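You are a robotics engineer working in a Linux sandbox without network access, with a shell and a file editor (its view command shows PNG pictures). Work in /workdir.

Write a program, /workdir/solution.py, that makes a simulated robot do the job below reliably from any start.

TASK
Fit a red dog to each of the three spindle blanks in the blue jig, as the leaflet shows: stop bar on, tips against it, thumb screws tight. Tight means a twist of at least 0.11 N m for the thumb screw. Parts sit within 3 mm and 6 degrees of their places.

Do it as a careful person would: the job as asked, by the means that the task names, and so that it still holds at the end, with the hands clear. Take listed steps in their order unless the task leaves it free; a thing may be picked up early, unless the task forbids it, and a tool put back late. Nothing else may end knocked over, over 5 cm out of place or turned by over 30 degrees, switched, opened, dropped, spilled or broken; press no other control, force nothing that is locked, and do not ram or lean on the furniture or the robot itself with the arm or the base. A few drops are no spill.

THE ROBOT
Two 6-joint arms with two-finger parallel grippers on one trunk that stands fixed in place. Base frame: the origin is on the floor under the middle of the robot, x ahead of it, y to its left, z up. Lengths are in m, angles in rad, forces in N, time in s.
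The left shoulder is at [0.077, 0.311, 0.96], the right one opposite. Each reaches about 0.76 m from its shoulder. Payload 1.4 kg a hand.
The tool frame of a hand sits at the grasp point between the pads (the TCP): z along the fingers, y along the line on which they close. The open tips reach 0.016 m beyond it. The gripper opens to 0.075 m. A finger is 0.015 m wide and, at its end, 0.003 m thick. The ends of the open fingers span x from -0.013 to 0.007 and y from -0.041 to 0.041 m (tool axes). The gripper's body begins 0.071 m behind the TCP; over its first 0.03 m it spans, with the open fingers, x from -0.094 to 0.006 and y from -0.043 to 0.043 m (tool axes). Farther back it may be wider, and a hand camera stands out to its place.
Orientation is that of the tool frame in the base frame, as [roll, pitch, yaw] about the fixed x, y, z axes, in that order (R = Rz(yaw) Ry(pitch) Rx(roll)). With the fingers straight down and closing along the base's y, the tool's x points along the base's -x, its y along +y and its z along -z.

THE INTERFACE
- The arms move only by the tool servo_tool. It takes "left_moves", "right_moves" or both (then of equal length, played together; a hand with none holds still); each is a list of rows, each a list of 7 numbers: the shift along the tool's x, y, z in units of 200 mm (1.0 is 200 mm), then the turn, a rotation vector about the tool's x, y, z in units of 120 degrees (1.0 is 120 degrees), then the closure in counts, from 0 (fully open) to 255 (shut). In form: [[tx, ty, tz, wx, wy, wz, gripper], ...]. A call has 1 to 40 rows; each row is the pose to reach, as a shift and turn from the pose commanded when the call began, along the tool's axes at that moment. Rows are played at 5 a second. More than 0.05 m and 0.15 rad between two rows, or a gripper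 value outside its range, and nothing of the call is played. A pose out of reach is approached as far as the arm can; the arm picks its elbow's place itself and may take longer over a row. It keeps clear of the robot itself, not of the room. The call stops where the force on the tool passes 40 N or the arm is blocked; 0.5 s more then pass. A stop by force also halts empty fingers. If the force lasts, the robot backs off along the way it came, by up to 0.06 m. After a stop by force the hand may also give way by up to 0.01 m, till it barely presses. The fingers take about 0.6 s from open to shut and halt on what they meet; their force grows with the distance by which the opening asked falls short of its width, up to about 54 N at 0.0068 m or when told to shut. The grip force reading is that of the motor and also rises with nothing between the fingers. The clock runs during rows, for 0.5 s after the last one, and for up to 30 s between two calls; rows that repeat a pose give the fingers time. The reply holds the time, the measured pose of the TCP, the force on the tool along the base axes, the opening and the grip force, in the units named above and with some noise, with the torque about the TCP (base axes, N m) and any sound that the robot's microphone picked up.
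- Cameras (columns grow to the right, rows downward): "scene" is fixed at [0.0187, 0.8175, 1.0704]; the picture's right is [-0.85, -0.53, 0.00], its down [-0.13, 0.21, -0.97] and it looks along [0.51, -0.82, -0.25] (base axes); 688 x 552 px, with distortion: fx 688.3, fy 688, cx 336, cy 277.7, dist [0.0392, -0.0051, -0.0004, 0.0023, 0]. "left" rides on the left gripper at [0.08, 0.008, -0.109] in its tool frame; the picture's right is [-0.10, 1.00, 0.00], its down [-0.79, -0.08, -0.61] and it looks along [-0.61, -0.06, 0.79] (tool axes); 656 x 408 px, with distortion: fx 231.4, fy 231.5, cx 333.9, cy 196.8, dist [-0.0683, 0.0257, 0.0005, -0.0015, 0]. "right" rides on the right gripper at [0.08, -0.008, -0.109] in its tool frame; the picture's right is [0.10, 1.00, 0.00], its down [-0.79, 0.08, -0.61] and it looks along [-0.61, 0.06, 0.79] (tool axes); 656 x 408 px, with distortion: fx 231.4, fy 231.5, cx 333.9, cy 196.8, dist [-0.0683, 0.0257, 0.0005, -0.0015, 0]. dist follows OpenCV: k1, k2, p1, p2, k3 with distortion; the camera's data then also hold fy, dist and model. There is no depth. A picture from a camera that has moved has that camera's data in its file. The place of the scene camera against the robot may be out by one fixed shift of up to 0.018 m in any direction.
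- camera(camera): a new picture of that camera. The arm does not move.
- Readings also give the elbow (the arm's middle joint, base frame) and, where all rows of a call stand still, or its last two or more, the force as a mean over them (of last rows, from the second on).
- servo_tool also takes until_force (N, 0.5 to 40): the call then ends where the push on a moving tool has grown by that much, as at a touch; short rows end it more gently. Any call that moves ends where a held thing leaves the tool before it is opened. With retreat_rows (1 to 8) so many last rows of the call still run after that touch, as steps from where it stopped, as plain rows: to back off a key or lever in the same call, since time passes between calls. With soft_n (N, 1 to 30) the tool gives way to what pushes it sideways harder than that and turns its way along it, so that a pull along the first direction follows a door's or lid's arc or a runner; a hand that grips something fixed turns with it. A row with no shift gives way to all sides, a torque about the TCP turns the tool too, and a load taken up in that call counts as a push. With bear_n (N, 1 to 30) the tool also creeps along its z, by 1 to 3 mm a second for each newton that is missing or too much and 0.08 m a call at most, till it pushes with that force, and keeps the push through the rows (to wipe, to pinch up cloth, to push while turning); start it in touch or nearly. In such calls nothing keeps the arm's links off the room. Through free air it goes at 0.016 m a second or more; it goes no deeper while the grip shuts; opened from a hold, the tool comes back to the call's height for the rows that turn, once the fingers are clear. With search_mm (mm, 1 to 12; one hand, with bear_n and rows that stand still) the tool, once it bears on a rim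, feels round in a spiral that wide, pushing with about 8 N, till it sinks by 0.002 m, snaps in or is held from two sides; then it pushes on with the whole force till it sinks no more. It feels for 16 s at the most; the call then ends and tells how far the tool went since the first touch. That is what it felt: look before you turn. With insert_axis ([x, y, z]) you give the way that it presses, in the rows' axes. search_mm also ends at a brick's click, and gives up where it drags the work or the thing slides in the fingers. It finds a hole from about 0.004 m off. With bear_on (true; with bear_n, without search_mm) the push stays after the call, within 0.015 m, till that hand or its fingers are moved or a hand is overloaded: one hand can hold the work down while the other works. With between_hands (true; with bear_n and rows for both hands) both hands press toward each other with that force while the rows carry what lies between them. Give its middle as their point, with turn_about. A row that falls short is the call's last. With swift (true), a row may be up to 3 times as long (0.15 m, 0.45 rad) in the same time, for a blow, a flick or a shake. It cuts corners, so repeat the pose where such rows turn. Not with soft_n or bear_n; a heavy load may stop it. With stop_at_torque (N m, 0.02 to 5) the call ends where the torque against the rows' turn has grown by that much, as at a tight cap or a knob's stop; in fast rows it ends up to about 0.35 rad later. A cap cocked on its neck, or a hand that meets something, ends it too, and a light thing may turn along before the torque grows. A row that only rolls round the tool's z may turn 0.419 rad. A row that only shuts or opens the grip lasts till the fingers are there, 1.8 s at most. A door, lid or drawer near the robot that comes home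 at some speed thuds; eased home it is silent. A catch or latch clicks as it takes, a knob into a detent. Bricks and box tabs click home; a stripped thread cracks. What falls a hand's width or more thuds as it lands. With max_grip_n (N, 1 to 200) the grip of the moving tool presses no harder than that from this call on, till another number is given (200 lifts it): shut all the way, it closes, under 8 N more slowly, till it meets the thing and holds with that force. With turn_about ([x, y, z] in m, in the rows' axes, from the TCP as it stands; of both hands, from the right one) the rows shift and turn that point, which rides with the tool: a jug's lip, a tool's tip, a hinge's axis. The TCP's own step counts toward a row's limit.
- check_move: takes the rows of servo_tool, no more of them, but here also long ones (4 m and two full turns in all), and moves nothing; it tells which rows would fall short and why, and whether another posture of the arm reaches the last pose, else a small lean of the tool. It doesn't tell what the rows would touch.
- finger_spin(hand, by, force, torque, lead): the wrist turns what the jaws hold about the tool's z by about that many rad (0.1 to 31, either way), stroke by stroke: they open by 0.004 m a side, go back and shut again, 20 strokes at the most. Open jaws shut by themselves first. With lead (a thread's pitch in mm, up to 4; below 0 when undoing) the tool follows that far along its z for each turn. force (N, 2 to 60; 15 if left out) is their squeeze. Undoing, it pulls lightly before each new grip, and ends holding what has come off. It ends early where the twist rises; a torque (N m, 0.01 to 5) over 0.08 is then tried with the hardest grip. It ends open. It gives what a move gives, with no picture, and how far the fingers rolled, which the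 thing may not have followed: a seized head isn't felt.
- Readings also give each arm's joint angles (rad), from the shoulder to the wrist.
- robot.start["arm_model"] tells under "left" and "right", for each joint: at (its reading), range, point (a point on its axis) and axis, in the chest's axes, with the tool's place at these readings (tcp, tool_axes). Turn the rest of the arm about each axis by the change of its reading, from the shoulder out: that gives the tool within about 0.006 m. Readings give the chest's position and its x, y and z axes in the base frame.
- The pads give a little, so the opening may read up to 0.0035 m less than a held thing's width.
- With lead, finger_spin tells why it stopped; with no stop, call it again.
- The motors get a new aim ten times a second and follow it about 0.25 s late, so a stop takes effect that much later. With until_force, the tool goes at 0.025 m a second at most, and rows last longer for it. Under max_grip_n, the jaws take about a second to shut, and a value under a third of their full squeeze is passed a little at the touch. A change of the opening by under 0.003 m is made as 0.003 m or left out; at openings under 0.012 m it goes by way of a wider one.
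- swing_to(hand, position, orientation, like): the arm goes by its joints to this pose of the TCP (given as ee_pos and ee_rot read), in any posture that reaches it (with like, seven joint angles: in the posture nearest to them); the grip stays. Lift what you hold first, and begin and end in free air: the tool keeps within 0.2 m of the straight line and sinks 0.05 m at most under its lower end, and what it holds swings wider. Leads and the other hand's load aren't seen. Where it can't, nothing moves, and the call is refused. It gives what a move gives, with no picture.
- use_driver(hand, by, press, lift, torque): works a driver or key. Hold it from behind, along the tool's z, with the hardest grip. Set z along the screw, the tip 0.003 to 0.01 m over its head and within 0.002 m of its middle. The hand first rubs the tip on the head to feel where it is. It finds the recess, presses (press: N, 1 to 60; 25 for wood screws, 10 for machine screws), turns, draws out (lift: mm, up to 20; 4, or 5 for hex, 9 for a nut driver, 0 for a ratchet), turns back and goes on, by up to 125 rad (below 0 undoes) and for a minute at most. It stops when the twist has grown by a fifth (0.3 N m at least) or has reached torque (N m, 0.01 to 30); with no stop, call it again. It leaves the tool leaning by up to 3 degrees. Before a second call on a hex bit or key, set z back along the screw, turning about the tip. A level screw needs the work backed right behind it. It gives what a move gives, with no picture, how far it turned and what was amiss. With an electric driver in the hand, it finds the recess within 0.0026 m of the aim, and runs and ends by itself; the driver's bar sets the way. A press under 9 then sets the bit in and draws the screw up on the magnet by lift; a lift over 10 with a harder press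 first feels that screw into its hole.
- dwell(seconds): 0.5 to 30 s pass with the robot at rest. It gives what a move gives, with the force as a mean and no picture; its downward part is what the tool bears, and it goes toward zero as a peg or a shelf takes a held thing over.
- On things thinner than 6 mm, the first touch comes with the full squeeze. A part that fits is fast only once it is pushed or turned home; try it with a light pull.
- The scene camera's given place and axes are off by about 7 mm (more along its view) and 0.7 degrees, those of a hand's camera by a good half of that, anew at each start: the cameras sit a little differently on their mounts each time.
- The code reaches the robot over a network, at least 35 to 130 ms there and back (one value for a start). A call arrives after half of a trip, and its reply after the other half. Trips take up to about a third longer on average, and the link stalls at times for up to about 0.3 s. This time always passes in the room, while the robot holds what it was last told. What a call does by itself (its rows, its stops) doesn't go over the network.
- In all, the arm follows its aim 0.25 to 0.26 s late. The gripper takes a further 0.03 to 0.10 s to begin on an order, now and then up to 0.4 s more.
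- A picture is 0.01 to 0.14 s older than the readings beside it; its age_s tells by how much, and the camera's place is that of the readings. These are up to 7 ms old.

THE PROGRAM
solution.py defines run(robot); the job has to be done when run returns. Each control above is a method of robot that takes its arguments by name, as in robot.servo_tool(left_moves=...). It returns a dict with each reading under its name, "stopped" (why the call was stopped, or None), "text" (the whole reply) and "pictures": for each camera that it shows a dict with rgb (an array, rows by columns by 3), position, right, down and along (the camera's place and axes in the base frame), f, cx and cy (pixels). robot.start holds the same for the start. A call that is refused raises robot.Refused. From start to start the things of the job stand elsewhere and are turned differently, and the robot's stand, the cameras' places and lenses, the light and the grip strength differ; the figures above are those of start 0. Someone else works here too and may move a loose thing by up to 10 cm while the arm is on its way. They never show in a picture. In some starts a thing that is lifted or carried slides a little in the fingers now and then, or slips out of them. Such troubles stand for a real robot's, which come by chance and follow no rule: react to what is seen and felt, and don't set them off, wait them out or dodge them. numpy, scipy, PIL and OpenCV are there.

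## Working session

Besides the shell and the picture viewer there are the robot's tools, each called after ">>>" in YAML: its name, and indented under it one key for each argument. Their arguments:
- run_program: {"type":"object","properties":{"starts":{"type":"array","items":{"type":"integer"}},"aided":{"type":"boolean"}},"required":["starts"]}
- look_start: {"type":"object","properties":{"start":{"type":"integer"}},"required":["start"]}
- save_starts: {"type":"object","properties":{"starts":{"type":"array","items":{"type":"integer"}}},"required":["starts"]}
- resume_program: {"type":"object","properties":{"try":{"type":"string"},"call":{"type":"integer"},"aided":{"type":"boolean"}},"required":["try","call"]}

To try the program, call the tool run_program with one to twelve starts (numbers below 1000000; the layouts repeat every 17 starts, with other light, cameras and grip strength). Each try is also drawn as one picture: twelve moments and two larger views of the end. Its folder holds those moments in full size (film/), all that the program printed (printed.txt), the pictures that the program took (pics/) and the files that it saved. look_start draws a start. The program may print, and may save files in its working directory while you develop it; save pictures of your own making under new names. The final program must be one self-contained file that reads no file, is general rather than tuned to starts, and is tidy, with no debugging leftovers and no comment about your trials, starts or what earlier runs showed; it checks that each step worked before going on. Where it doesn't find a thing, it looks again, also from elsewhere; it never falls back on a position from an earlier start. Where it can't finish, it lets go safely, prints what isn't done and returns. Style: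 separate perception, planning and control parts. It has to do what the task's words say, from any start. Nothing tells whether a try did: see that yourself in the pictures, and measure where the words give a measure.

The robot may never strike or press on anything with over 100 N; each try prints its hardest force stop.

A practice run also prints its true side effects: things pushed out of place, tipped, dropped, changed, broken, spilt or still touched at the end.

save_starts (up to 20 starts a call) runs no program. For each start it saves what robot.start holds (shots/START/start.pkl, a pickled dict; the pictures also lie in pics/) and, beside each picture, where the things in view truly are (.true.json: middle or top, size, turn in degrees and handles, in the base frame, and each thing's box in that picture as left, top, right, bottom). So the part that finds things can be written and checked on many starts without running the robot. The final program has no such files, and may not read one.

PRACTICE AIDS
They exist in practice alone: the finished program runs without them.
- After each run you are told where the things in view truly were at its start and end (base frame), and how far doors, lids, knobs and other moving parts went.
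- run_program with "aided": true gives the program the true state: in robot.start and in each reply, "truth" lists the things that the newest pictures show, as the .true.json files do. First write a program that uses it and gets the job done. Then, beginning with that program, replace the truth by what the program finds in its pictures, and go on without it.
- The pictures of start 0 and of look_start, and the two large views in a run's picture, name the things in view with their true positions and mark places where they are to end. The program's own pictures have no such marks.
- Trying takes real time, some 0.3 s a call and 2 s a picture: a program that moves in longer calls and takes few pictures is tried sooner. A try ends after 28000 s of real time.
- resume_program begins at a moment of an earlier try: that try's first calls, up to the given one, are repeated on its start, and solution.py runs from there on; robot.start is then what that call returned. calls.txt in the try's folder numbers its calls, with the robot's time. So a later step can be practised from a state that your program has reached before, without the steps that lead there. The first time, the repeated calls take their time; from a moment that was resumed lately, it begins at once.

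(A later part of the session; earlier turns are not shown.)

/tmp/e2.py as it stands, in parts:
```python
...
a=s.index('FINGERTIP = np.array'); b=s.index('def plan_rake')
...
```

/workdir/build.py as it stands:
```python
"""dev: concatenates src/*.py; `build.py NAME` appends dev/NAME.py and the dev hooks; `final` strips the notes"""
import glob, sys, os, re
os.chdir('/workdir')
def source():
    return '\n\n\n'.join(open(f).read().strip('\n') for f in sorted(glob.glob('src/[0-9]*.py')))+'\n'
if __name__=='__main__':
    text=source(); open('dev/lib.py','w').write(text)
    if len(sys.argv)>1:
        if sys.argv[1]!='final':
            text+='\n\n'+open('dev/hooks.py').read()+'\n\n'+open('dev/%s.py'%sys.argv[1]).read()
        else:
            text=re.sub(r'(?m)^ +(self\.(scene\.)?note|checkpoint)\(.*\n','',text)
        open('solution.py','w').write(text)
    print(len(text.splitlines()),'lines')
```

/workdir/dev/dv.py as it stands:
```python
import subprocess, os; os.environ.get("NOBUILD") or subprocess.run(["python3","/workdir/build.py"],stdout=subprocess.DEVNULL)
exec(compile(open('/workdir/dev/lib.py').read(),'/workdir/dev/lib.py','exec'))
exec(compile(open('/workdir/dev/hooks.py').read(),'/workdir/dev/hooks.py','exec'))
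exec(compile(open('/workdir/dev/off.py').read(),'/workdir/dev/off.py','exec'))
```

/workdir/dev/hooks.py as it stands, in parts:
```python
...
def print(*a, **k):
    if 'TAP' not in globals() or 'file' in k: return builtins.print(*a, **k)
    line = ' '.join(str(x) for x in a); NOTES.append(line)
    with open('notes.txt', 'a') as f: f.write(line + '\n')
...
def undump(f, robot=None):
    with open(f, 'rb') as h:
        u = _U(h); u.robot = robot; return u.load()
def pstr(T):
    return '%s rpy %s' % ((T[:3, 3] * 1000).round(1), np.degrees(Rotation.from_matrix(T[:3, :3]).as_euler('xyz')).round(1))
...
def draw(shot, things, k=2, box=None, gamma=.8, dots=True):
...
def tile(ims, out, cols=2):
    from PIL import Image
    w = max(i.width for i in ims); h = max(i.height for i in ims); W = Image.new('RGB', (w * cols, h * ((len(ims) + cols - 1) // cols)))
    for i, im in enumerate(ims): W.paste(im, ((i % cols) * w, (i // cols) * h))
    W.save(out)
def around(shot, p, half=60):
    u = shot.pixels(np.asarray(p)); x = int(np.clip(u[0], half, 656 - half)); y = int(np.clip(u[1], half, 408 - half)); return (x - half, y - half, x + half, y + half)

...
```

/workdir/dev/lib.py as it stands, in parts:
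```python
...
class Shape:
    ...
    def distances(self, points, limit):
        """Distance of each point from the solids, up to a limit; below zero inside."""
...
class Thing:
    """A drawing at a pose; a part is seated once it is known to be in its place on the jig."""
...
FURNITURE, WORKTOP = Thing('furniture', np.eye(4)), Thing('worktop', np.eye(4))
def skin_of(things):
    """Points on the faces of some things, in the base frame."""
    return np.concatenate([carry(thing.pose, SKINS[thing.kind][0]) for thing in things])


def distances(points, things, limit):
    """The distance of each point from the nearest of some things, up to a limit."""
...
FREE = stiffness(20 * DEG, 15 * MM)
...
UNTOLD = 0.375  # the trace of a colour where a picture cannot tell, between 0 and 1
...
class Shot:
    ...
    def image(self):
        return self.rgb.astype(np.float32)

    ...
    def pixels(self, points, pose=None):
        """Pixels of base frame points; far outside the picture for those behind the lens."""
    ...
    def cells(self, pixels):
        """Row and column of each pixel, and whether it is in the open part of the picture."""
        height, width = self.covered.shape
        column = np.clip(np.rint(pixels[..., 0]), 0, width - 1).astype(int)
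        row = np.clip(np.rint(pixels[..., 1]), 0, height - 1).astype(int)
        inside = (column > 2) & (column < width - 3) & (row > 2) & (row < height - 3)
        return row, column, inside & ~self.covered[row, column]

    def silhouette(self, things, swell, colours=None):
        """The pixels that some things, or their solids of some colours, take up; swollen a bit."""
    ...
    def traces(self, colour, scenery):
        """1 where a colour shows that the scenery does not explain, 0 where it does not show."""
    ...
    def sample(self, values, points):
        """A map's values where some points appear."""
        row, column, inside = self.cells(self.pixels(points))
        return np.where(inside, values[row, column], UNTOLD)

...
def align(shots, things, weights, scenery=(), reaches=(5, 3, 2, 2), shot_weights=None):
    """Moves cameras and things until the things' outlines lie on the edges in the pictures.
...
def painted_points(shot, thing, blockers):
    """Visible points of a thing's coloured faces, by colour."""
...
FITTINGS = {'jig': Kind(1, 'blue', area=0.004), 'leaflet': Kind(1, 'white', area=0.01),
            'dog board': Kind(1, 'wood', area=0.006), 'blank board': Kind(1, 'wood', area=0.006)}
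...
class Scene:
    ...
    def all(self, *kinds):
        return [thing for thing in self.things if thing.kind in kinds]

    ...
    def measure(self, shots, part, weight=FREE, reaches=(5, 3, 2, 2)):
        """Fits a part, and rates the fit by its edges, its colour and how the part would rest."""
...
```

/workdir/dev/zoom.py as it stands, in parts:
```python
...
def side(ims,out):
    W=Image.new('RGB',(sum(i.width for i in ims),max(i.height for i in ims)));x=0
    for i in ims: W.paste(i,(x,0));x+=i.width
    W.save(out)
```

```bash
cd /workdir; grep -v locate runs/042_start49/notes.txt | sed -n '/middle_thumb_screw/,$p' | cut -c1-240 | head -70; cat dev/hooks.py | head -90; cat dev/off.py | head -80
```

```text
checkpoint 815 middle_thumb_screw clock 1569.1 cpu 220
#822 short 0.00325
#829 adopt blank 0.6032 172 [ 578.8 -198.8  766.8] rpy [-179.7   72.8  151.1]
#829 plan right 1.751 False [-4.9  0.  -1.8] rpy [ 0. 84.  0.] (-0.06 1.23 1 0.69 0.86 0.69)
near tip: the blank is not where it was
checkpoint 832 setback clock 1627.2 cpu 249
#842 adopt blank 0.4673 85 [ 539.8 -355.7  769.9] rpy [173.5  66.   82.9]
#842 adopt blank 0.04631 106 [ 520.  -313.7  767.5] rpy [179.8  88.8  70.1]
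#842 adopt blank 0.06266 225 [ 567.6 -332.3  765.5] rpy [179.1  87.4  69.9]
#842 adopt blank 0.1375 377 [ 630.2 -317.9  774.8] rpy [-178.8   89.6 -111. ]
#842 adopt blank 0.7268 68 [ 679.8 -326.1  744.9] rpy [-177.7   86.7 -111.9]
near tip: the blank is not where it was
checkpoint 842 setback clock 1647.8 cpu 261
#852 adopt blank 0.5518 155 [ 656.3 -378.4  747.6] rpy [   8.3   89.9 -102.6]
#852 adopt blank 0.09618 43 [ 531.5 -290.6  767.4] rpy [179.6  85.5  69.8]
#852 adopt blank 0.08325 87 [ 573.9 -314.2  774.5] rpy [-175.8   82.5   64.4]
#852 adopt blank 0.01295 330 [ 622.8 -322.2  769.9] rpy [  -0.3   89.3 -111.7]
#852 adopt blank 0.5202 41 [ 578.6 -406.5  758.7] rpy [ -5.7  74.8 131.5]
near tip: the blank is not where it was
checkpoint 852 setback clock 1674.6 cpu 271
#855 search blank [ 0.68 -0.33]
#862 adopt blank 0.1195 49 [ 532.  -289.9  766.4] rpy [   1.4   84.2 -112.6]
#862 adopt blank 0.02181 219 [ 574.2 -309.7  772.4] rpy [-179.7   87.8   69.3]
#862 adopt blank 0.0293 390 [ 611.1 -351.1  770.5] rpy [ 179.9   88.1 -110.9]
#862 adopt blank 0.7172 99 [ 538.3 -409.1  746.9] rpy [158.7  88.8 136.1]
#869 adopt blank 0.3688 139 [ 569.6 -420.9  745. ] rpy [  0.9  89.9 -18.9]
#869 adopt blank 0.07693 197 [ 528.1 -282.4  774.4] rpy [   0.1   88.  -111.3]
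#869 adopt blank 0.05604 157 [ 572.6 -285.1  777.6] rpy [-179.2   88.1 -112.9]
#869 adopt blank 0.1414 111 [ 627.6 -305.4  765.1] rpy [  -1.9   89.1 -111.2]
#869 adopt blank 0.5272 101 [ 567.6 -422.1  743.6] rpy [-173.3   86.3  -12.1]
near tip: the blank is not where it was
checkpoint 869 setback clock 1714.3 cpu 284
#872 search blank [ 0.54 -0.41]
#879 adopt blank 0.04142 287 [ 521.  -316.5  769. ] rpy [-178.7   86.8 -112.5]
#879 adopt blank 0.1079 205 [ 558.6 -326.4  774.8] rpy [  -6.3   88.5 -112.8]
#879 adopt blank 0.1731 384 [ 630.  -306.7  770.1] rpy [ 175.9   89.9 -115. ]
#879 adopt blank 0.6602 125 [ 357.2 -564.3  759.8] rpy [-158.8   72.9  108.1]
#886 adopt blank 0.1636 235 [ 294.2 -621.1  767.8] rpy [ 1.2 75.  97.7]
#886 adopt blank 0 0 [ 534.9 -271.8  770. ] rpy [-119.1   90.   130.1]
#886 adopt blank 0 0 [ 581.7 -289.6  770. ] rpy [-119.1   90.   130.1]
#886 adopt blank 0 0 [ 628.4 -307.3  770. ] rpy [-119.1   90.   130.1]
near tip: the blank is not where it was
checkpoint 886 setback clock 1755.8 cpu 295
#889 search blank [ 0.36 -0.56]
#896 adopt blank 0.15 123 [ 527.8 -273.   769.8] rpy [  -3.3   80.2 -108.7]
#896 adopt blank 0.09182 140 [ 581.2 -297.2  770. ] rpy [ 176.8   82.  -108.5]
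#896 adopt blank 0.2704 96 [ 628.2 -304.   769.4] rpy [ 164.1   90.  -126.3]
#896 search blank [ 0.27 -0.45]
#903 adopt blank 0.06156 178 [ 530.6 -282.1  771.2] rpy [ 179.8   89.1 -111.5]
#903 adopt blank 0.04624 200 [ 555.2 -346.7  774.6] rpy [-179.8   89.1 -112.2]
#903 adopt blank 0.04334 190 [ 614.6 -348.4  767.8] rpy [  -1.7   89.8 -114. ]
#903 search blank [ 0.46 -0.43]
#910 adopt blank 0.09689 125 [ 516.8 -319.   771.1] rpy [-1.2 86.7 70.6]
#910 adopt blank 0.1478 118 [ 563.9 -335.8  770.9] rpy [-0.1 89.3 70.9]
#910 adopt blank 0.4025 81 [ 627.9 -305.9  771.8] rpy [-178.7   88.7 -112.7]
#910 adopt blank 0.3672 133 [ 545.6 -336.2  784.5] rpy [-1.2 80.9 98.2]
#910 search blank [ 0.46 -0.29]
#917 adopt blank 0.03937 316 [ 517.  -313.6  772. ] rpy [   1.9   86.6 -113.1]
#917 adopt blank 0.1678 326 [ 561.5 -343.   770.7] rpy [-172.7   89.9   76.2]
#917 adopt blank 0.2083 282 [ 633.4 -308.2  766.2] rpy [-179.1   89.5 -113.2]
#917 adopt blank 0.6803 147 [ 193.7 -237.4  750.3] rpy [-0.3 86.7 85.2]
#917 adopt blank 0.3432 193 [ 640.3 -371.2  762.3] rpy [175.4  82.5  73.7]
#917 adopt blank 0.655 177 [ 249.4 -246.3  794.8] rpy [-179.4   51.5    7.2]
#924 adopt blank 0.64 75 [ 216.3 -179.5  778. ] rpy [ -0.7  61.4 -18.4]
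#924 plan right 2.099 True [ 5.9  0.  -7.6] rpy [180. -42. 180.] (0.79 0.75 1.96 1.16 1.4 -1.56)
near tip: the blank is not where it was
checkpoint 927 setback clock 1871.0 cpu 340
#938 adopt blank 0.2812 48 [ 260.9 -292.1  782.5] rpy [-177.5   59.6   86.7]
#938 adopt blank 0 0 [ 534.9 -271.1  770. ] rpy [-135.6   90.   113.7]
#938 adopt blank 0 0 [ 581.7 -288.8  770. ] rpy [-135.6   90.   113.7]
# ---------------- dev hooks ----------------
import pickle, time, sys, os, traceback
np.set_printoptions(precision=2, suppress=True, linewidth=170)
import builtins, re, warnings
warnings.filterwarnings('ignore', 'Gimbal')
NOTES = []
def print(*a, **k):
    if 'TAP' not in globals() or 'file' in k: return builtins.print(*a, **k)
    line = ' '.join(str(x) for x in a); NOTES.append(line)
    with open('notes.txt', 'a') as f: f.write(line + '\n')
def digest(L):
    out = []
    for l in L:
        if l.startswith('checkpoint') and 'setback' not in l: w = l.split(); out.append('%s@%s' % (w[2].replace('_thumb', '').replace('finding_the_things', 'survey').replace('far_', 'f').replace('middle_', 'm').replace('near_', 'n'), w[1]))
        elif l.startswith('checkpoint'): out[-1] += '@' + l.split()[1] + '\n'
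        elif re.match(r'#\d+ (aside|search|raked)', l): out.append(l.split()[1])
        elif re.match(r'#\d+ (tip|bar) miss', l): out.append('.')
        elif re.match(r'#\d+ short', l): out.append('s%.1f' % (float(l.split()[2]) * 1e3))
        elif re.match(r'#\d+ stroke [2-9]\d', l): out.append('T' + l.split()[2] + ':' + re.search(r'\((.*?)\)', l).group(1).replace(' ', '/'))
        elif l.strip() and not l.startswith(('#', 'resumed')): out.append('!!' + l.strip().replace('hand out of reach, approached as far as the arm can', 'short')[:150])
    return ' '.join(out).replace('. .', '..').replace('. .', '..')
def _getstate(s):
    d = {**s.__dict__}
    if 'pic' in d: d['rgb'] = None; d['covered'] = np.packbits(d['covered'])
    return d
PICS = {}
def _setstate(s, d):
    s.__dict__.update(d)
    if d['rgb'] is None:
        import glob
        folder, k = s.pic
        if folder not in PICS: PICS[folder] = sorted((f for f in glob.glob(folder + '/pics/*.png') if not os.path.basename(f).startswith('000')), key=lambda f: int(os.path.basename(f).split('_')[0]))
        s.rgb = cv2.imread(PICS[folder][k])[..., ::-1].copy(); s.covered = np.unpackbits(s.covered).reshape(s.rgb.shape[:2]) > 0
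Shot.__getstate__ = _getstate; Shot.__setstate__ = _setstate
class Tap:
    """logs calls"""
    def __init__(s, robot):
        s._r = robot; s.shots = []; s.start = robot.start; s.Refused = robot.Refused; s.n = 0; s.log = []; s.truth = robot.start.get('truth'); s.t0 = time.time(); s.clock = robot.start.get('clock', 0)
    def __getattr__(s, name):
        if name.startswith('_'): raise AttributeError(name)
        f = getattr(s._r, name)
        def g(**kw):
            try: r = f(**kw)
            except s.Refused as e:
                print('REFUSED', name, e); raise
            s.n += 1; s.clock = r.get('clock', s.clock)
            if r.get('truth'): s.truth = r['truth']
            odd = [l for l in r.get('text', '').split('\n') if l.strip() and name != 'camera' and not l.startswith(('left_', 'right_', 'clock', 'chest', 'stops so far')) and 'joints allow a turn' not in l]
            if odd or r.get('stopped'): print('   [#%d %s: %s]' % (s.n, name, ' | '.join(odd)[:300] or r['stopped']))
            return r
        return g
import copyreg
class _P(pickle.Pickler):
    def persistent_id(s, o):
        if isinstance(o, Tap): return 'robot'
class _U(pickle.Unpickler):
    robot = None
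    def persistent_load(s, pid): return s.robot
    def find_class(s, m, n): return globals()[n] if n in globals() and not m.startswith(('numpy', 'scipy', 'builtins')) else super().find_class(m, n)
import types
_mod = sys.modules.setdefault('job_state', types.ModuleType('job_state'))
for _c in [v for v in list(globals().values()) if isinstance(v, type) and v.__module__ == globals().get('__name__', 'builtins')]:
    try: _c.__module__ = 'job_state'; setattr(_mod, _c.__name__, _c)
    except Exception: pass
def dump(o, f):
    with open(f, 'wb') as h: _P(h).dump(o)
def undump(f, robot=None):
    with open(f, 'rb') as h:
        u = _U(h); u.robot = robot; return u.load()
def pstr(T):
    return '%s rpy %s' % ((T[:3, 3] * 1000).round(1), np.degrees(Rotation.from_matrix(T[:3, :3]).as_euler('xyz')).round(1))
def tstr(t): return 'rot %s mm %s' % (np.degrees(t[:3]).round(2), (t[3:] * 1000).round(2))
def draw(shot, things, k=2, box=None, gamma=.8, dots=True):
    from PIL import Image, ImageDraw
    box = box or (0, 0, shot.rgb.shape[1], shot.rgb.shape[0])
    im = Image.fromarray((255 * (shot.rgb / 255.) ** gamma).astype('uint8')).crop(box); im = im.resize((int(im.width * k), int(im.height * k)), Image.BICUBIC); d = ImageDraw.Draw(im)
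    for t in things:
        if hasattr(t.shape, 'points') and dots:
            for u in (outline(shot, shot.pose, t, [o for o in things if o is not t] + shot.bystanders)[1] - box[:2] + .5) * k - .5:
                d.ellipse([u[0] - .6, u[1] - .6, u[0] + .6, u[1] + .6], fill=(255, 0, 255))
    return im
def tile(ims, out, cols=2):
    from PIL import Image
    w = max(i.width for i in ims); h = max(i.height for i in ims); W = Image.new('RGB', (w * cols, h * ((len(ims) + cols - 1) // cols)))
    for i, im in enumerate(ims): W.paste(im, ((i % cols) * w, (i // cols) * h))
    W.save(out)
def around(shot, p, half=60):
    u = shot.pixels(np.asarray(p)); x = int(np.clip(u[0], half, 656 - half)); y = int(np.clip(u[1], half, 408 - half)); return (x - half, y - half, x + half, y + half)

RESUME = '/workdir/dev/resume.txt'
def load_raw(n):
    raw,mounts=pickle.load(open('/workdir/data/%s.pkl'%n,'rb'))
    S=[]
    for r in raw:
        s=Shot(r,r['side'],r['joints'],r['gap'],[Thing(*b) for b in r['by']]); s.truth=r['truth']; S.append(s)
    return S,{k:Calibration(k,m) for k,m in mounts.items()}
def truth_of(S):
    th={}
    for s in S:
        for t in s.truth or []: th[(t['name'],tuple(np.round(t['centre'],2)))]=t
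    return list(th.values())
NAMES={'bar':'stop bar','dog':'carrier dog','blank':'spindle blank','screw':'thumb screw','dog board':'dog board','blank board':'blank board','leaflet':'dog fitting leaflet'}
def gauge(scene,T):
    A=[];B=[]
    for k in ('dog board','blank board'):
        m=scene.one(k); t=[t for t in T if t['name']==k]
        if m and t: A.append(m.pose[:2,3]); B.append(t[0]['centre'][:2])
    A=np.array(A);B=np.array(B)
    if len(A)<2: return turn(Z,-heading(scene.one('jig').pose[:3,0]))
    a=heading(B[1]-B[0])-heading(A[1]-A[0]); G=turn(Z,a); G[:2,3]=B.mean(0)-G[:2,:2]@A.mean(0); return G
def compare(scene,T,only=None,tol=None):
    G=gauge(scene,T); out=[]
    for t in scene.things:
        if t.kind=='jig' or (only and t.kind not in only): continue
        c=[x for x in T if x['name']==NAMES[t.kind]]
        if not c: out.append('%s ?'%t.kind); continue
        m=carry(G,t.middle); x=min(c,key=lambda x:norm(m-x['centre'])); P=G@t.pose
        e=(m-x['centre'])*1000; tilt=np.degrees(angle_between(P[:3,2],Z))
        if t.kind=='bar': tilt=min(tilt,180-tilt)
        yaw=(np.degrees(heading(P[:3,0]))-x['yaw']+90*(t.kind=='leaflet')*-1+180)%360-180
        if t.kind=='bar': yaw=(yaw+90)%180-90
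        if t.kind in('screw','blank'): yaw=0
        if tol is None or norm(e)>tol or abs(tilt-x['tilt'])>tol*2 or abs(yaw)>tol*2: out.append('%s %s yaw %.1f tilt %.0f/%d'%(t.kind,e.round(1),yaw,tilt,x['tilt']))
    return out
def plot(series, size=(520, 340), title=''):
    """series: list of (x, y, colour, line)"""
    from PIL import Image, ImageDraw
    im = Image.new('RGB', size, 'white'); d = ImageDraw.Draw(im)
    xs = np.concatenate([np.asarray(s[0], float) for s in series]); ys = np.concatenate([np.asarray(s[1], float) for s in series])
    x0, x1, y0, y1 = xs.min(), xs.max() + 1e-9, ys.min(), ys.max() + 1e-9
    P = lambda x, y: (40 + (x - x0) / (x1 - x0) * (size[0] - 50), size[1] - 20 - (y - y0) / (y1 - y0) * (size[1] - 35))
    def ticks(a, b):
        st = 10 ** np.floor(np.log10((b - a) / 4)); st *= [k for k in (1, 2, 5, 10) if (b - a) / (st * k) < 10][0]
        return np.arange(np.ceil(a / st) * st, b, st)
    for t in ticks(x0, x1): d.line([P(t, y0), P(t, y1)], fill='#888' if abs(t) < 1e-9 else '#ddd'); d.text((P(t, y0)[0] - 5, size[1] - 15), '%g' % round(t, 6), fill='black')
    for t in ticks(y0, y1): d.line([P(x0, t), P(x1, t)], fill='#888' if abs(t) < 1e-9 else '#ddd'); d.text((2, P(x0, t)[1] - 5), '%g' % round(t, 6), fill='black')
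    for x, y, c, line in series:
        pts = [P(a, b) for a, b in zip(x, y)]
        if line: d.line(pts, fill=c)
        for a, b in pts: d.ellipse([a - 2, b - 2, a + 2, b + 2], fill=c)
    d.text((50, 2), title, fill='black'); return im
```

```bash
cd /workdir; cat > /tmp/d1.py <<'EOF'
exec(open('/workdir/dev/dv.py').read())
scene,args,kw=undump('runs/042_start49/recognise_829_16.pkl')
name,anchor,shots,expected=args
print(name,anchor,[pstr(e) for e in expected])
for t in scene.things: print(t.kind,t.seated,pstr(t.pose))
for reaches in ((7,5,3,2,2),(5,3,2,2),(3,2,2)):
    m=scene.measure(shots,Thing(name,expected[0]),reaches=reaches); print(reaches,m.quality,m.support,pstr(m.pose))
fit=align(shots,[Thing(name,expected[0])],[FREE],scene.things,(7,5,3,2,2)); print(fit.match,fit.support)
part=Thing(name,fit.poses[-1])
for shot in shots:
    points = painted_points(shot, part, scene.things + shot.bystanders)['steel']
    near = cv2.dilate(shot.traces('steel', scene.things), np.ones((3, 3)))
    tr=shot.sample(near, points); print(len(tr),(tr==1).mean(),(tr==UNTOLD).mean(),(tr==0).mean())
skin=skin_of([part])
print('sunk',-distances(skin, [FURNITURE] + scene.all(*FITTINGS), 0.0).min(),'afloat',distances(skin, scene.things + [FURNITURE], 0.02).min())
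ims=[]
for s in shots:
    ims.append(draw(s,[part],k=3,box=around(s,part.middle,110)))
from PIL import Image
for s in shots:
    b=around(s,part.middle,110); ims.append(Image.fromarray((s.traces('steel',scene.things)*255).astype('uint8')).convert('RGB').crop(b).resize((660,660)))
tile(ims,'/tmp/a.png')
EOF
python3 /tmp/d1.py
```

```text
blank [ 0.48 -0.07  0.8 ] ['[484.  -73.7 798.2] rpy [90.   0.  -0.6]']
screw False [522.9  89.  749.7] rpy [-165.2   89.1  -23.2]
blank board False [ 570.6 -317.   740. ] rpy [  -0.     0.  -110.9]
dog board False [513.  208.1 740. ] rpy [ -0.    0.  -76.6]
jig False [539.5 -19.  740. ] rpy [ 0.   0.  -0.6]
leaflet False [771.9 -64.4 740. ] rpy [ 0.   0.  -4.1]
bar True [539.8   7.  795. ] rpy [ 0.   0.  89.4]
dog True [594.5 -19.5 799.1] rpy [  0.    0.  -90.6]
dog True [539.5 -19.  799.1] rpy [ 0.   0.  89.4]
dog True [484.5 -18.5 799.1] rpy [  0.    0.  -90.6]
blank True [594.  -71.5 798.2] rpy [90.   0.  -0.6]
blank True [539.  -71.  798.2] rpy [90.   0.  -0.6]
screw True [594.5 -19.5 831.7] rpy [  0.    0.  -90.6]
screw True [539.5 -19.  831.7] rpy [ 0.   0.  89.4]
(7, 5, 3, 2, 2) 0.37015895993376213 371.0 [484.  -73.  798.3] rpy [89.8 -0.  -0.9]
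(5, 3, 2, 2) 0.37015895993376213 371.0 [484.  -73.  798.3] rpy [89.8 -0.  -0.9]
(3, 2, 2) 0.37015895993376213 371.0 [484.  -73.  798.3] rpy [89.8 -0.  -0.9]
[0.72] [371.]
323 0.3560371517027864 0.034055727554179564 0.6099071207430341
281 0.36298932384341637 0.11743772241992882 0.5195729537366548
sunk -0.0 afloat -0.005622581092967819
```

View /tmp/a.png

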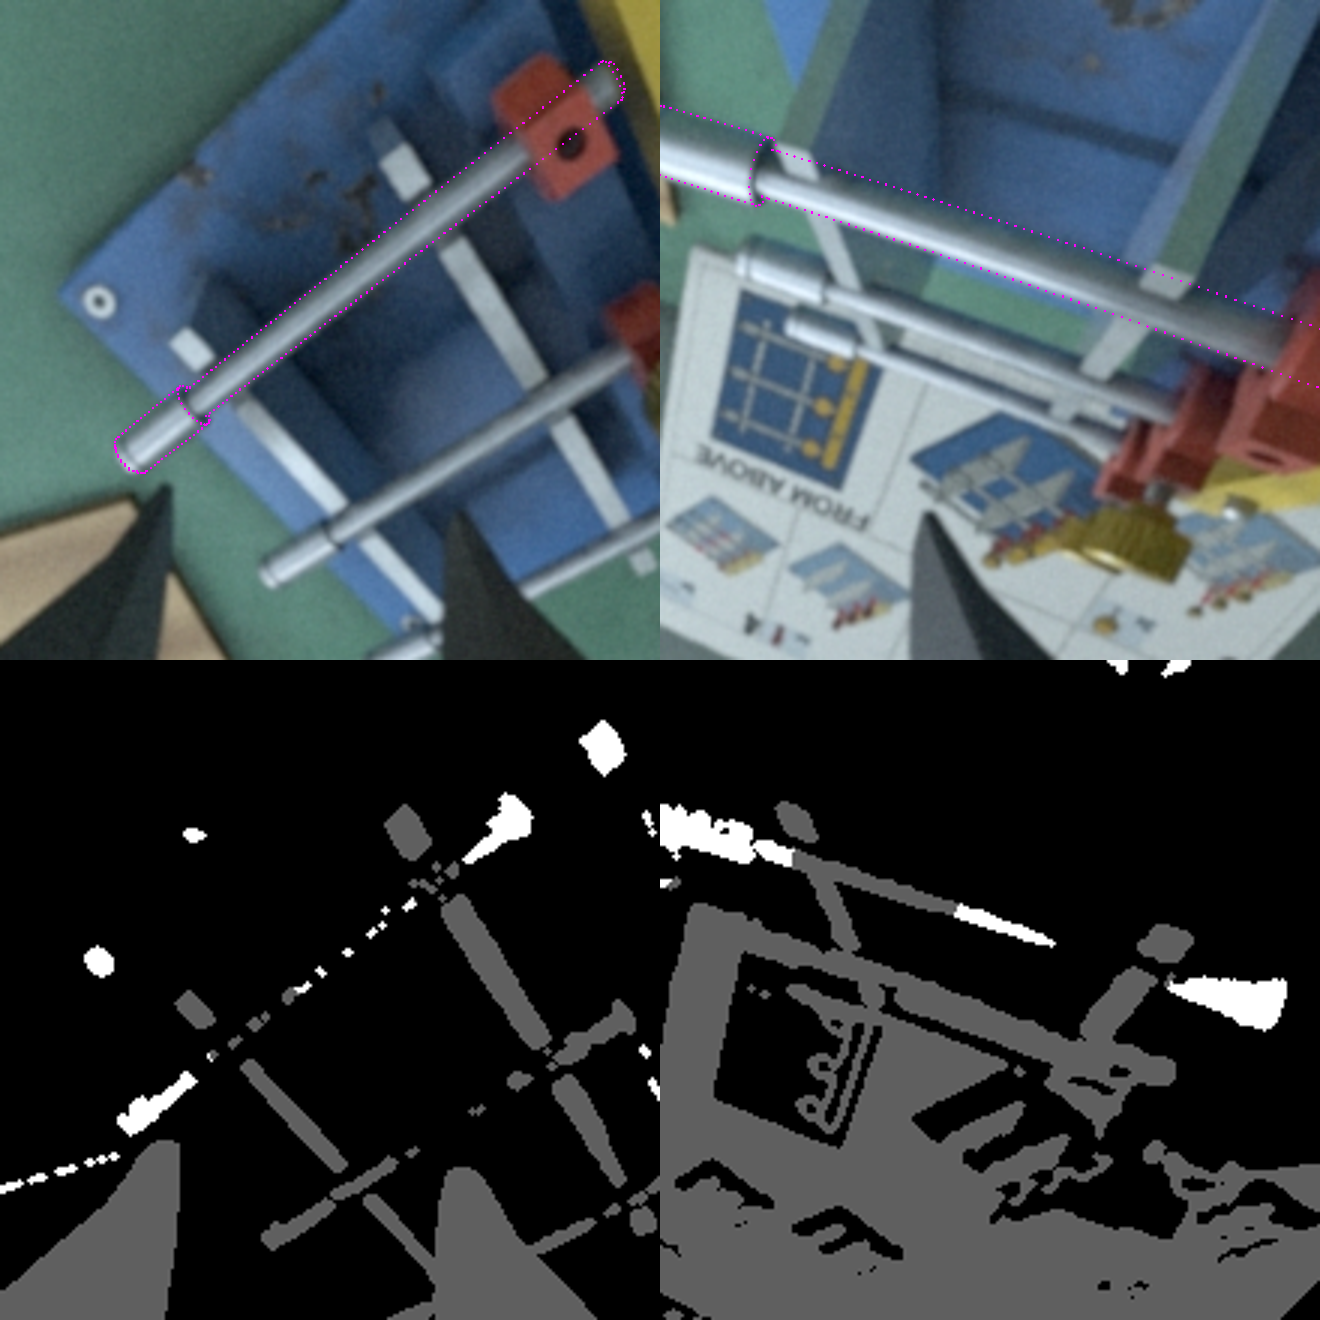

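```bash
cd /workdir; cat > /tmp/d2.py <<'EOF'
exec(open('/workdir/dev/dv.py').read())
import glob
def chroma(c): 
    c=np.asarray(c,float)+2; return np.stack([np.log(c[...,0]/c[...,1]),np.log(c[...,2]/c[...,1])],-1)
def sat(c):
    c=np.asarray(c,float)+2; return (c.max(-1)-c.min(-1))/c.max(-1)
for run in sorted(glob.glob('runs/042_*')):
    for f in sorted(glob.glob(run+'/recognise_*.pkl'),key=lambda f:int(f.split('_')[-1][:-4])):
        scene,args,kw=undump(f)
        if args[0]!='blank' or len(args)<4: continue
        name,anchor,shots,expected=args
        fit=align(shots,[Thing(name,expected[0])],[FREE],scene.things,(7,5,3,2,2))
        if fit.support[0]<250 or fit.match[0]<0.5: continue
        part=Thing(name,fit.poses[-1]); m=scene.measure(shots,Thing(name,expected[0]),reaches=(7,5,3,2,2))
        out='%s %s match %.2f q %.2f'%(run[-7:],f.split('/')[-1][10:-4],fit.match[0],m.quality)
        for s in shots:
            img=cv2.GaussianBlur(s.image(),(0,0),0.7)
            pts=painted_points(s,part,scene.things+s.bystanders)['steel']; r,c,i=s.cells(s.pixels(pts)); col=img[r,c][i]
            tab=s.silhouette([WORKTOP],0)&~s.silhouette(scene.things+[part]+s.bystanders,6)&~s.covered
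            out+=' | %s blank %s sat %s table %s'%(s.side[0],np.median(col,0).round(0),np.percentile(sat(col),[25,50,75]).round(2),np.median(img[tab],0).round(0))
        print(out)
EOF
python3 /tmp/d2.py
```

```text
start40 251_11 match 0.71 q 0.71 | r blank [110.  98.  80.] sat [0.15 0.23 0.32] table [103. 137. 104.] | r blank [132. 119. 103.] sat [0.09 0.19 0.32] table [ 83. 113.  85.]
start40 306_12 match 0.82 q 0.82 | r blank [137. 118.  97.] sat [0.09 0.28 0.33] table [ 90. 123.  92.] | r blank [100.  90.  77.] sat [0.19 0.25 0.33] table [ 91. 122.  93.]
start40 361_13 match 0.60 q 0.55 | r blank [110.  99.  83.] sat [0.16 0.23 0.34] table [ 87. 117.  89.] | r blank [104.  99.  88.] sat [0.12 0.16 0.28] table [ 84. 112.  85.]
start40 378_17 match 0.62 q 0.56 | r blank [107.  96.  81.] sat [0.15 0.24 0.36] table [ 83. 113.  85.] | r blank [99. 94. 83.] sat [0.12 0.17 0.27] table [ 80. 107.  80.]
start41 247_11 match 0.75 q 0.75 | r blank [86. 75. 62.] sat [0.09 0.22 0.3 ] table [ 79. 107.  83.] | r blank [108. 102.  85.] sat [0.08 0.19 0.28] table [ 77. 106.  81.]
start41 304_12 match 0.86 q 0.86 | r blank [121. 108.  87.] sat [0.06 0.24 0.31] table [ 79. 109.  83.] | r blank [81. 79. 66.] sat [0.16 0.21 0.33] table [71. 98. 75.]
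start41 355_13 match 0.88 q 0.88 | r blank [110.  96.  77.] sat [0.09 0.25 0.35] table [ 79. 108.  84.] | r blank [96. 95. 82.] sat [0.11 0.16 0.33] table [ 78. 107.  83.]
start42 227_11 match 0.85 q 0.85 | r blank [106.  97.  77.] sat [0.06 0.18 0.28] table [ 88. 124.  98.] | r blank [124. 124. 114.] sat [0.04 0.12 0.24] table [ 71. 104.  81.]
start42 274_12 match 0.73 q 0.73 | r blank [115. 108.  90.] sat [0.04 0.17 0.27] table [ 80. 114.  89.] | r blank [ 99. 102.  84.] sat [0.12 0.18 0.29] table [ 88. 127.  99.]
start42 329_13 match 0.70 q 0.70 | r blank [112.  98.  82.] sat [0.06 0.2  0.3 ] table [ 96. 135. 106.] | r blank [106. 105.  93.] sat [0.07 0.15 0.24] table [ 86. 122.  95.]
start44 251_12 match 0.64 q 0.64 | r blank [95. 94. 82.] sat [0.07 0.09 0.17] table [ 88. 132. 112.] | r blank [ 96. 105. 102.] sat [0.08 0.1  0.16] table [ 81. 120. 101.]
start44 300_13 match 0.80 q 0.80 | r blank [129. 122. 108.] sat [0.08 0.1  0.18] table [ 89. 134. 112.] | r blank [109. 105.  95.] sat [0.05 0.09 0.25] table [ 76. 118.  99.]
start44 345_14 match 0.81 q 0.81 | r blank [105. 101.  90.] sat [0.06 0.1  0.23] table [ 89. 133. 112.] | r blank [126. 123. 111.] sat [0.08 0.1  0.14] table [ 95. 143. 121.]
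start45 225_11 match 0.78 q 0.78 | r blank [107.  99.  85.] sat [0.06 0.18 0.25] table [100. 134. 111.] | r blank [126. 124. 115.] sat [0.03 0.09 0.19] table [ 90. 125. 100.]
start45 266_14 match 0.83 q 0.83 | l blank [89. 92. 80.] sat [0.11 0.14 0.17] table [68. 92. 71.] | l blank [75. 85. 72.] sat [0.11 0.15 0.2 ] table [ 86. 114.  87.]
start45 322_15 match 0.76 q 0.76 | r blank [111. 103.  90.] sat [0.11 0.19 0.3 ] table [ 90. 125. 101.] | r blank [103. 100.  85.] sat [0.06 0.13 0.29] table [ 90. 121.  97.]
start45 379_16 match 0.71 q 0.71 | r blank [135. 120. 101.] sat [0.02 0.21 0.28] table [ 93. 129. 103.] | r blank [100.  97.  81.] sat [0.12 0.17 0.27] table [ 85. 119.  95.]
start46 279_13 match 0.84 q 0.84 | r blank [111. 111. 101.] sat [0.06 0.08 0.18] table [ 86. 128. 104.] | r blank [121. 128. 117.] sat [0.06 0.14 0.23] table [ 95. 140. 115.]
start46 334_14 match 0.82 q 0.82 | r blank [110. 106.  97.] sat [0.05 0.12 0.19] table [ 92. 134. 111.] | r blank [116. 118. 105.] sat [0.05 0.13 0.28] table [ 93. 136. 112.]
start46 389_15 match 0.87 q 0.87 | r blank [123. 122. 108.] sat [0.05 0.11 0.19] table [ 89. 133. 108.] | r blank [119. 122. 109.] sat [0.05 0.13 0.24] table [ 97. 142. 117.]
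start47 231_11 match 0.72 q 0.69 | r blank [109.  96.  77.] sat [0.19 0.27 0.37] table [ 93. 125.  93.] | r blank [134. 117.  94.] sat [0.1  0.26 0.33] table [ 83. 112.  83.]
start47 276_12 match 0.86 q 0.77 | r blank [110.  96.  78.] sat [0.17 0.29 0.35] table [ 88. 120.  88.] | r blank [110. 101.  84.] sat [0.2  0.24 0.39] table [ 98. 131.  97.]
start47 329_13 match 0.84 q 0.82 | r blank [104.  90.  70.] sat [0.15 0.28 0.35] table [ 93. 122.  92.] | r blank [122. 109.  87.] sat [0.17 0.25 0.4 ] table [ 96. 128.  95.]
start48 239_11 match 0.83 q 0.83 | r blank [81. 74. 58.] sat [0.11 0.24 0.32] table [ 78. 108.  81.] | r blank [102.  96.  78.] sat [0.14 0.22 0.36] table [ 86. 118.  89.]
start48 295_12 match 0.86 q 0.86 | r blank [109. 100.  80.] sat [0.08 0.23 0.29] table [ 83. 114.  87.] | r blank [100.  94.  75.] sat [0.16 0.25 0.37] table [69. 97. 73.]
start48 350_13 match 0.87 q 0.87 | r blank [95. 86. 68.] sat [0.1  0.27 0.32] table [69. 98. 73.] | r blank [96. 90. 71.] sat [0.15 0.24 0.36] table [67. 93. 71.]
start49 237_11 match 0.64 q 0.64 | r blank [85. 85. 81.] sat [0.08 0.13 0.17] table [ 76. 118. 106.] | r blank [79. 88. 92.] sat [0.08 0.14 0.18] table [ 65. 102.  91.]
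start49 292_12 match 0.81 q 0.81 | r blank [108. 110. 103.] sat [0.06 0.12 0.16] table [ 71. 113. 100.] | r blank [82. 89. 86.] sat [0.07 0.11 0.22] table [ 70. 112.  99.]
start49 337_13 match 0.84 q 0.84 | r blank [79. 79. 69.] sat [0.09 0.14 0.18] table [ 65. 103.  92.] | r blank [90. 97. 93.] sat [0.07 0.14 0.17] table [ 67. 108.  95.]
start49 829_16 match 0.72 q 0.37 | r blank [65. 83. 89.] sat [0.19 0.24 0.29] table [ 75. 117. 105.] | r blank [72. 88. 94.] sat [0.17 0.21 0.39] table [62. 98. 87.]
start51 417_27 match 0.64 q 0.64 | r blank [98. 95. 85.] sat [0.06 0.13 0.22] table [ 80. 119.  97.] | r blank [117. 120. 105.] sat [0.05 0.13 0.21] table [ 82. 121.  98.]
start51 474_28 match 0.72 q 0.72 | r blank [99. 96. 84.] sat [0.06 0.12 0.22] table [ 88. 131. 106.] | r blank [111. 112. 106.] sat [0.05 0.06 0.21] table [ 78. 116.  93.]
start51 531_29 match 0.71 q 0.71 | r blank [99. 94. 80.] sat [0.07 0.16 0.27] table [ 75. 110.  90.] | r blank [ 98. 102.  93.] sat [0.06 0.1  0.19] table [ 80. 117.  95.]
```

```bash
cd /workdir; cat src/20_models.py | sed -n 150,422p
```

```text
                outside = (points[near] @ planes[:, :3].T + planes[:, 3]).max(1)
                result[near] = np.minimum(result[near], outside)
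        return result


# Measures of the jig, the boards and the parts, in mm.
SLOT_X = (55.0, 0.0, -55.0)
SLOT_TOP, PIN_BLOCK_TOP, PIN_TOP, BORE_HEIGHT, BLANK_HEIGHT = 47.0, 44.0, 72.5, 59.1, 58.2
PIN_X, PIN_Y = 27.5, 26.0
BOARD_TOP, DOG_RAIL_TOP, SCREW_RAIL_TOP = 10.0, 46.0, 32.0
RAIL_X = (60.0, 0.0, -60.0)
RACK_Y, RACK_HEIGHT = (-50.0, 0.0, 50.0), 30.0
DOG_TOP, DOG_TAIL, DOG_ON_EDGE = 16.4, 45.0, 78.3 * DEG
HEAD_RADIUS, HEAD_HEIGHT, COLLAR_END, SCREW_LENGTH = 11.0, 11.0, 15.4, 34.6
BLANK_LENGTH, BLANK_COLLAR = 140.0, 115.0
LEVEL = (X, Y)


def draw_jig():
    """Origin on the table under the middle slot; x along the slots, y toward the pins."""
    shape = Shape(2.5)
    shape.box((-94.4, 94.4), (-127.5, 51.3), (0, 11.6), colour='blue')
    shape.box((-74.9, 74.9), (-11.05, 11.05), (11.6, SLOT_TOP), colour='blue')
    shape.box((-74.9, 74.9), (18.1, 33.7), (11.6, PIN_BLOCK_TOP), colour='blue')
    for x in SLOT_X:
        shape.chain([(x + 3.33 * i, 6.28 * j, SLOT_TOP)
                     for i, j in ((-1, -1), (1, -1), (1, 1), (-1, 1))])
    for x in (-PIN_X, PIN_X):
        shape.rod((x, PIN_Y, PIN_BLOCK_TOP), (x, PIN_Y, PIN_TOP - 1.6), 4, (False, True))
        shape.arc((x, PIN_Y, PIN_TOP), LEVEL, 2.5)
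    for face in (-30.1, -92.15):
        shape.notched_plate(lambda a, t, up: (a, face + t, up), 6.25, 71.1, 11.6, 59.7,
                            SLOT_X[0], 6.94, 7.1)
    for x, y in grid((-85.15, 85.15), (-118.25, 42.05)):
        shape.arc((x, y, 14), LEVEL, 4.36)
    return shape.finish()


def draw_dog_board(stocked):
    """Origin on the table under the middle dog; x along the rails."""
    shape = Shape(3)
    for x in RAIL_X if stocked else ():
        bore = np.array([x, 0, DOG_RAIL_TOP + 12])
        shape.rod(bore - 5.9 * X, bore + 5.9 * X, 12.1, colour='red')
    shape.box((-100, 100), (-105, 105), (0, BOARD_TOP), colour='wood')
    shape.box((-85, 85), (-14, 14), (BOARD_TOP, DOG_RAIL_TOP), colour='wood')
    shape.box((-85, 85), (-84, -56), (BOARD_TOP, SCREW_RAIL_TOP), colour='wood')
    for x in RAIL_X:
        shape.arc((x, -70, SCREW_RAIL_TOP), LEVEL, 3.4)
    return shape.finish()


def draw_blank_board(stocked):
    """Origin on the table under the middle blank; x along the blanks, toward their collars."""
    shape = Shape(3)
    for y in RACK_Y if stocked else ():
        tip = np.array([-BLANK_LENGTH / 2, y, RACK_HEIGHT])
        shape.rod(tip, tip + BLANK_COLLAR * X, 4, (True, False), 'steel')
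        shape.rod(tip + BLANK_COLLAR * X, tip + BLANK_LENGTH * X, 5.8, colour='steel')
    shape.box((-100, 100), (-105, 105), (0, BOARD_TOP), colour='wood')
    for face in (-54, 30):
        shape.notched_plate(lambda a, t, up: (face + t, a, up), 8, 66, BOARD_TOP, 31.4,
                            RACK_Y[2], 6.9, 7.0)
    return shape.finish()


def draw_leaflet():
    """Origin on the table under the middle of the sheet's lower edge; x away from the reader."""
    shape = Shape(6)
    sheet = [(0, -210, 2), (0, 210, 2), (138, 210, 265), (138, -210, 265)]
    shape.chain(sheet)
    shape.solid(sheet + [(4, -210, 0), (4, 210, 0), (190, -210, 0), (190, 210, 0)], 'white')
    return shape.finish()


def draw_bar():
    """Origin in the middle; y along the bar, z along its holes."""
    shape = Shape(2)
    shape.box((-8, 8), (-70, 70), (-11, 11), foot=True, colour='yellow')
    for y, z in grid((-PIN_X, PIN_X), (-11, 11)):
        shape.arc((0, y, z), LEVEL, 4.27)
    return shape.finish()


def draw_dog():
    """Origin in the bore; x along the bore, z toward the threaded hole."""
    shape = Shape(1)
    half, radius, boss, tail = 5.9, 12.1, 7.05, 3.0
    upper, lower = np.arccos(boss / radius), np.arccos(tail / radius)
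    for x in (-half, half):
        shape.arc((x, 0, 0), (Y, Z), radius, -lower, upper)
        shape.arc((x, 0, 0), (Y, Z), radius, np.pi - upper, np.pi + lower)
        shape.arc((x, 0, 0), (Y, Z), 4.3)
        for sign in (-1, 1):
            shape.line((x, sign * boss, radius * np.sin(upper)), (x, sign * boss, DOG_TOP))
            shape.line((x, sign * tail, -radius * np.sin(lower)), (x, sign * tail, -DOG_TAIL))
    shape.rod((-half, 0, 0), (half, 0, 0), radius, (False, False), 'red')
    for width, z in ((boss, DOG_TOP), (tail, -DOG_TAIL)):
        shape.chain([(i * half, j * width, z) for i, j in ((-1, -1), (1, -1), (1, 1), (-1, 1))])
        shape.solid(grid((-half, half), (-width, width), (0, z)), 'red')
    shape.arc((0, 0, DOG_TOP), LEVEL, 2.8)
    return shape.finish()


def draw_blank():
    """Origin in the middle; z from the tip toward the collar."""
    shape = Shape(1.5)
    half = BLANK_LENGTH / 2
    shape.rod((1 - half) * Z, (BLANK_COLLAR - half) * Z, 4, (True, False), 'steel')
    shape.rod((BLANK_COLLAR - half) * Z, (half - 1.4) * Z, 5.8, colour='steel')
    for end, chamfer, radius in ((-half, -1, 3), (half, 1.4, 4.4)):
        shape.arc(end * Z, LEVEL, radius)
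        shape.cylinder((end - chamfer) * Z, end * Z, radius, 'steel')
    return shape.finish()


def draw_screw():
    """Origin in the middle of the head; z from the tip toward the head."""
    shape = Shape(1)
    top = HEAD_HEIGHT / 2
    shape.rod(top * Z, -top * Z, HEAD_RADIUS, colour='yellow')
    shape.rod(-top * Z, (top - COLLAR_END) * Z, 5.2, (False, True), 'yellow')
    shape.rod((top - COLLAR_END) * Z, (top - SCREW_LENGTH) * Z, 2.5, (False, True), 'steel')
    return shape.finish()


def draw_furniture():
    """The table, the robot's own stand and the cabinet to its right, in the base frame."""
    shape = Shape(10)
    shape.solid(grid((150, 1200), (-900, 900), (600, TABLE_TOP / MM)))
    shape.solid(grid((-200, 150), (-450, 450), (600, 930)))
    shape.solid(grid((430, 1200), (-1200, -560), (600, 1100)))
    return shape.finish()


def draw_worktop():
    """The part of the table's top on which things are looked for, in the base frame."""
    shape = Shape(10)
    shape.solid(grid((200, 950), (-620, 650), (TABLE_TOP / MM - 1, TABLE_TOP / MM)))
    return shape.finish()


def draw_unknown():
    """Where things may stand before the table has been surveyed, in the base frame."""
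    shape = Shape(10)
    shape.solid(grid((150, 1200), (-900, 900), (600, 785)))
    shape.solid([(x, y, z) for x, z in ((680, 740), (800, 1010), (1200, 740), (1200, 1010))
                 for y in (-900, 900)])
    return shape.finish()


# Rows of z, back edge x, inner face y and outer face y, measured from the pad.
FINGER_PROFILE = np.array([(16, -3, 0, 3.2), (4, -16.7, 0.4, 5.2), (-8, -26.9, 0.9, 6.9),
                           (-30, -45.4, 2, 15.4), (-48, -62, 2.8, 22.6), (-66, -94, 3.7, 25)])


def draw_finger(sign):
    """One finger in the tool frame, with the gripper shut."""
    shape = Shape(1.2)
    z, back, inner, outer = FINGER_PROFILE.T
    front = 6.8 + (16 - z) * 0.01
    shape.chain(np.c_[front, sign * outer, z][:5], closed=False)
    shape.chain(np.c_[back, sign * (inner - 0.2), z][:4], closed=False)
    shape.chain(np.c_[front, sign * (inner - 0.2), z][1:], closed=False)
    shape.line((front[0], sign * 0.7, z[0]), (front[0], sign * 2.7, z[0]))
    shape.line((front[0] - 1, 0, z[0]), (back[0], 0, z[0]))
    rings = [[(front[k], sign * inner[k], z[k]), (front[k], sign * outer[k], z[k]),
              (back[k], sign * inner[k], z[k]), (back[k], sign * max(3, 0.6 * outer[k]), z[k])]
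             for k in range(len(z))]
    for upper, lower in zip(rings, rings[1:]):
        shape.solid(upper + lower)
    return shape.finish()


def draw_hand():
    """The gripper's body and the wrist, in the tool frame."""
    shape = Shape(5)
    shape.solid(grid((-94, 7), (-50, 50), (-101, -64)))
    shape.cylinder((-44, 0, -101), (-44, 0, -200), 38)
    return shape.finish()


CAMERA_SEAT = np.array([80, 0, -109])


def draw_camera():
    """The hand camera and its stalk, in the tool frame."""
    shape = Shape(5)
    shape.solid(carry(turn(Y, -37.6 * DEG), grid((-15, 15), (-23, 23), (-28, 2))) + CAMERA_SEAT)
    shape.cylinder((85, 0, -118), (-10, 0, -125), 9)
    return shape.finish()


def draw_link(*points):
    """A link of the arm, as a thick tube through some points."""
    shape = Shape(10)
    for start, end in zip(points, points[1:]):
        shape.cylinder(start, end, 42)
    return shape.finish()


SHAPES = {'jig': draw_jig(), 'dog board': draw_dog_board(False),
          'full dog board': draw_dog_board(True), 'blank board': draw_blank_board(False),
          'full blank board': draw_blank_board(True),
          'leaflet': draw_leaflet(), 'bar': draw_bar(), 'dog': draw_dog(), 'blank': draw_blank(),
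          'screw': draw_screw(), 'furniture': draw_furniture(), 'hand': draw_hand(),
          'camera': draw_camera(), 'finger+': draw_finger(1), 'finger-': draw_finger(-1),
          'worktop': draw_worktop(), 'unknown': draw_unknown(),
          'upper arm': draw_link((0, 0, 0), (0, 0, 290)),
          'forearm': draw_link((-30, 0, 0), (50, 0, 60), (280, 0, 60)),
          'wrist': draw_link((0, 0, 20), (0, 0, -100))}
SKINS = {kind: SHAPES[kind].skin(spacing * MM) for kind, spacing in (
    ('bar', 4), ('dog', 3), ('blank', 3), ('screw', 2.5), ('finger+', 4), ('finger-', 4),
    ('hand', 12), ('camera', 8), ('jig', 12), ('dog board', 12), ('blank board', 12),
    ('full dog board', 12), ('full blank board', 12),
    ('leaflet', 30), ('worktop', 30), ('upper arm', 40), ('forearm', 30), ('wrist', 20))}


@dataclass(eq=False)
class Thing:
    """A drawing at a pose; a part is seated once it is known to be in its place on the jig."""
    kind: str
    pose: np.ndarray
    seated: bool = False

    @property
    def shape(self):
        return SHAPES[self.kind]

    @property
    def middle(self):
        return carry(self.pose, self.shape.middle)

    @property
    def lengthwise(self):
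        """The direction in which the thing is longest."""
        return self.pose[:3, np.argmax(self.shape.high - self.shape.low)]

    def at(self, pose):
        return Thing(self.kind, pose)


def hand_things(pose, gap):
    """Fingers, body and camera of a hand at a tool pose."""
    return [Thing('finger+', pose @ shift(gap / 2 * Y)),
            Thing('finger-', pose @ shift(-gap / 2 * Y)),
            Thing('hand', pose), Thing('camera', pose)]


def arm_things(chain, joints, gap):
    """The hand and the links of an arm in a posture."""
    *links, _, tool = chain.links(joints)
    return hand_things(tool, gap) + [Thing(kind, pose) for kind, pose
                                     in zip(('upper arm', 'forearm', 'wrist'), links)]


FURNITURE, WORKTOP = Thing('furniture', np.eye(4)), Thing('worktop', np.eye(4))


def skin_of(things):
    """Points on the faces of some things, in the base frame."""
    return np.concatenate([carry(thing.pose, SKINS[thing.kind][0]) for thing in things])


def distances(points, things, limit):
    """The distance of each point from the nearest of some things, up to a limit."""
    low, high = points.min(0) - limit, points.max(0) + limit
    least = np.full(len(points), limit)
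    for thing in things:
        middle = thing.middle
        if norm(middle - np.clip(middle, low, high)) < thing.shape.size:
            least = np.minimum(least, thing.shape.distances(carry(inv(thing.pose), points), limit))
    return least
```

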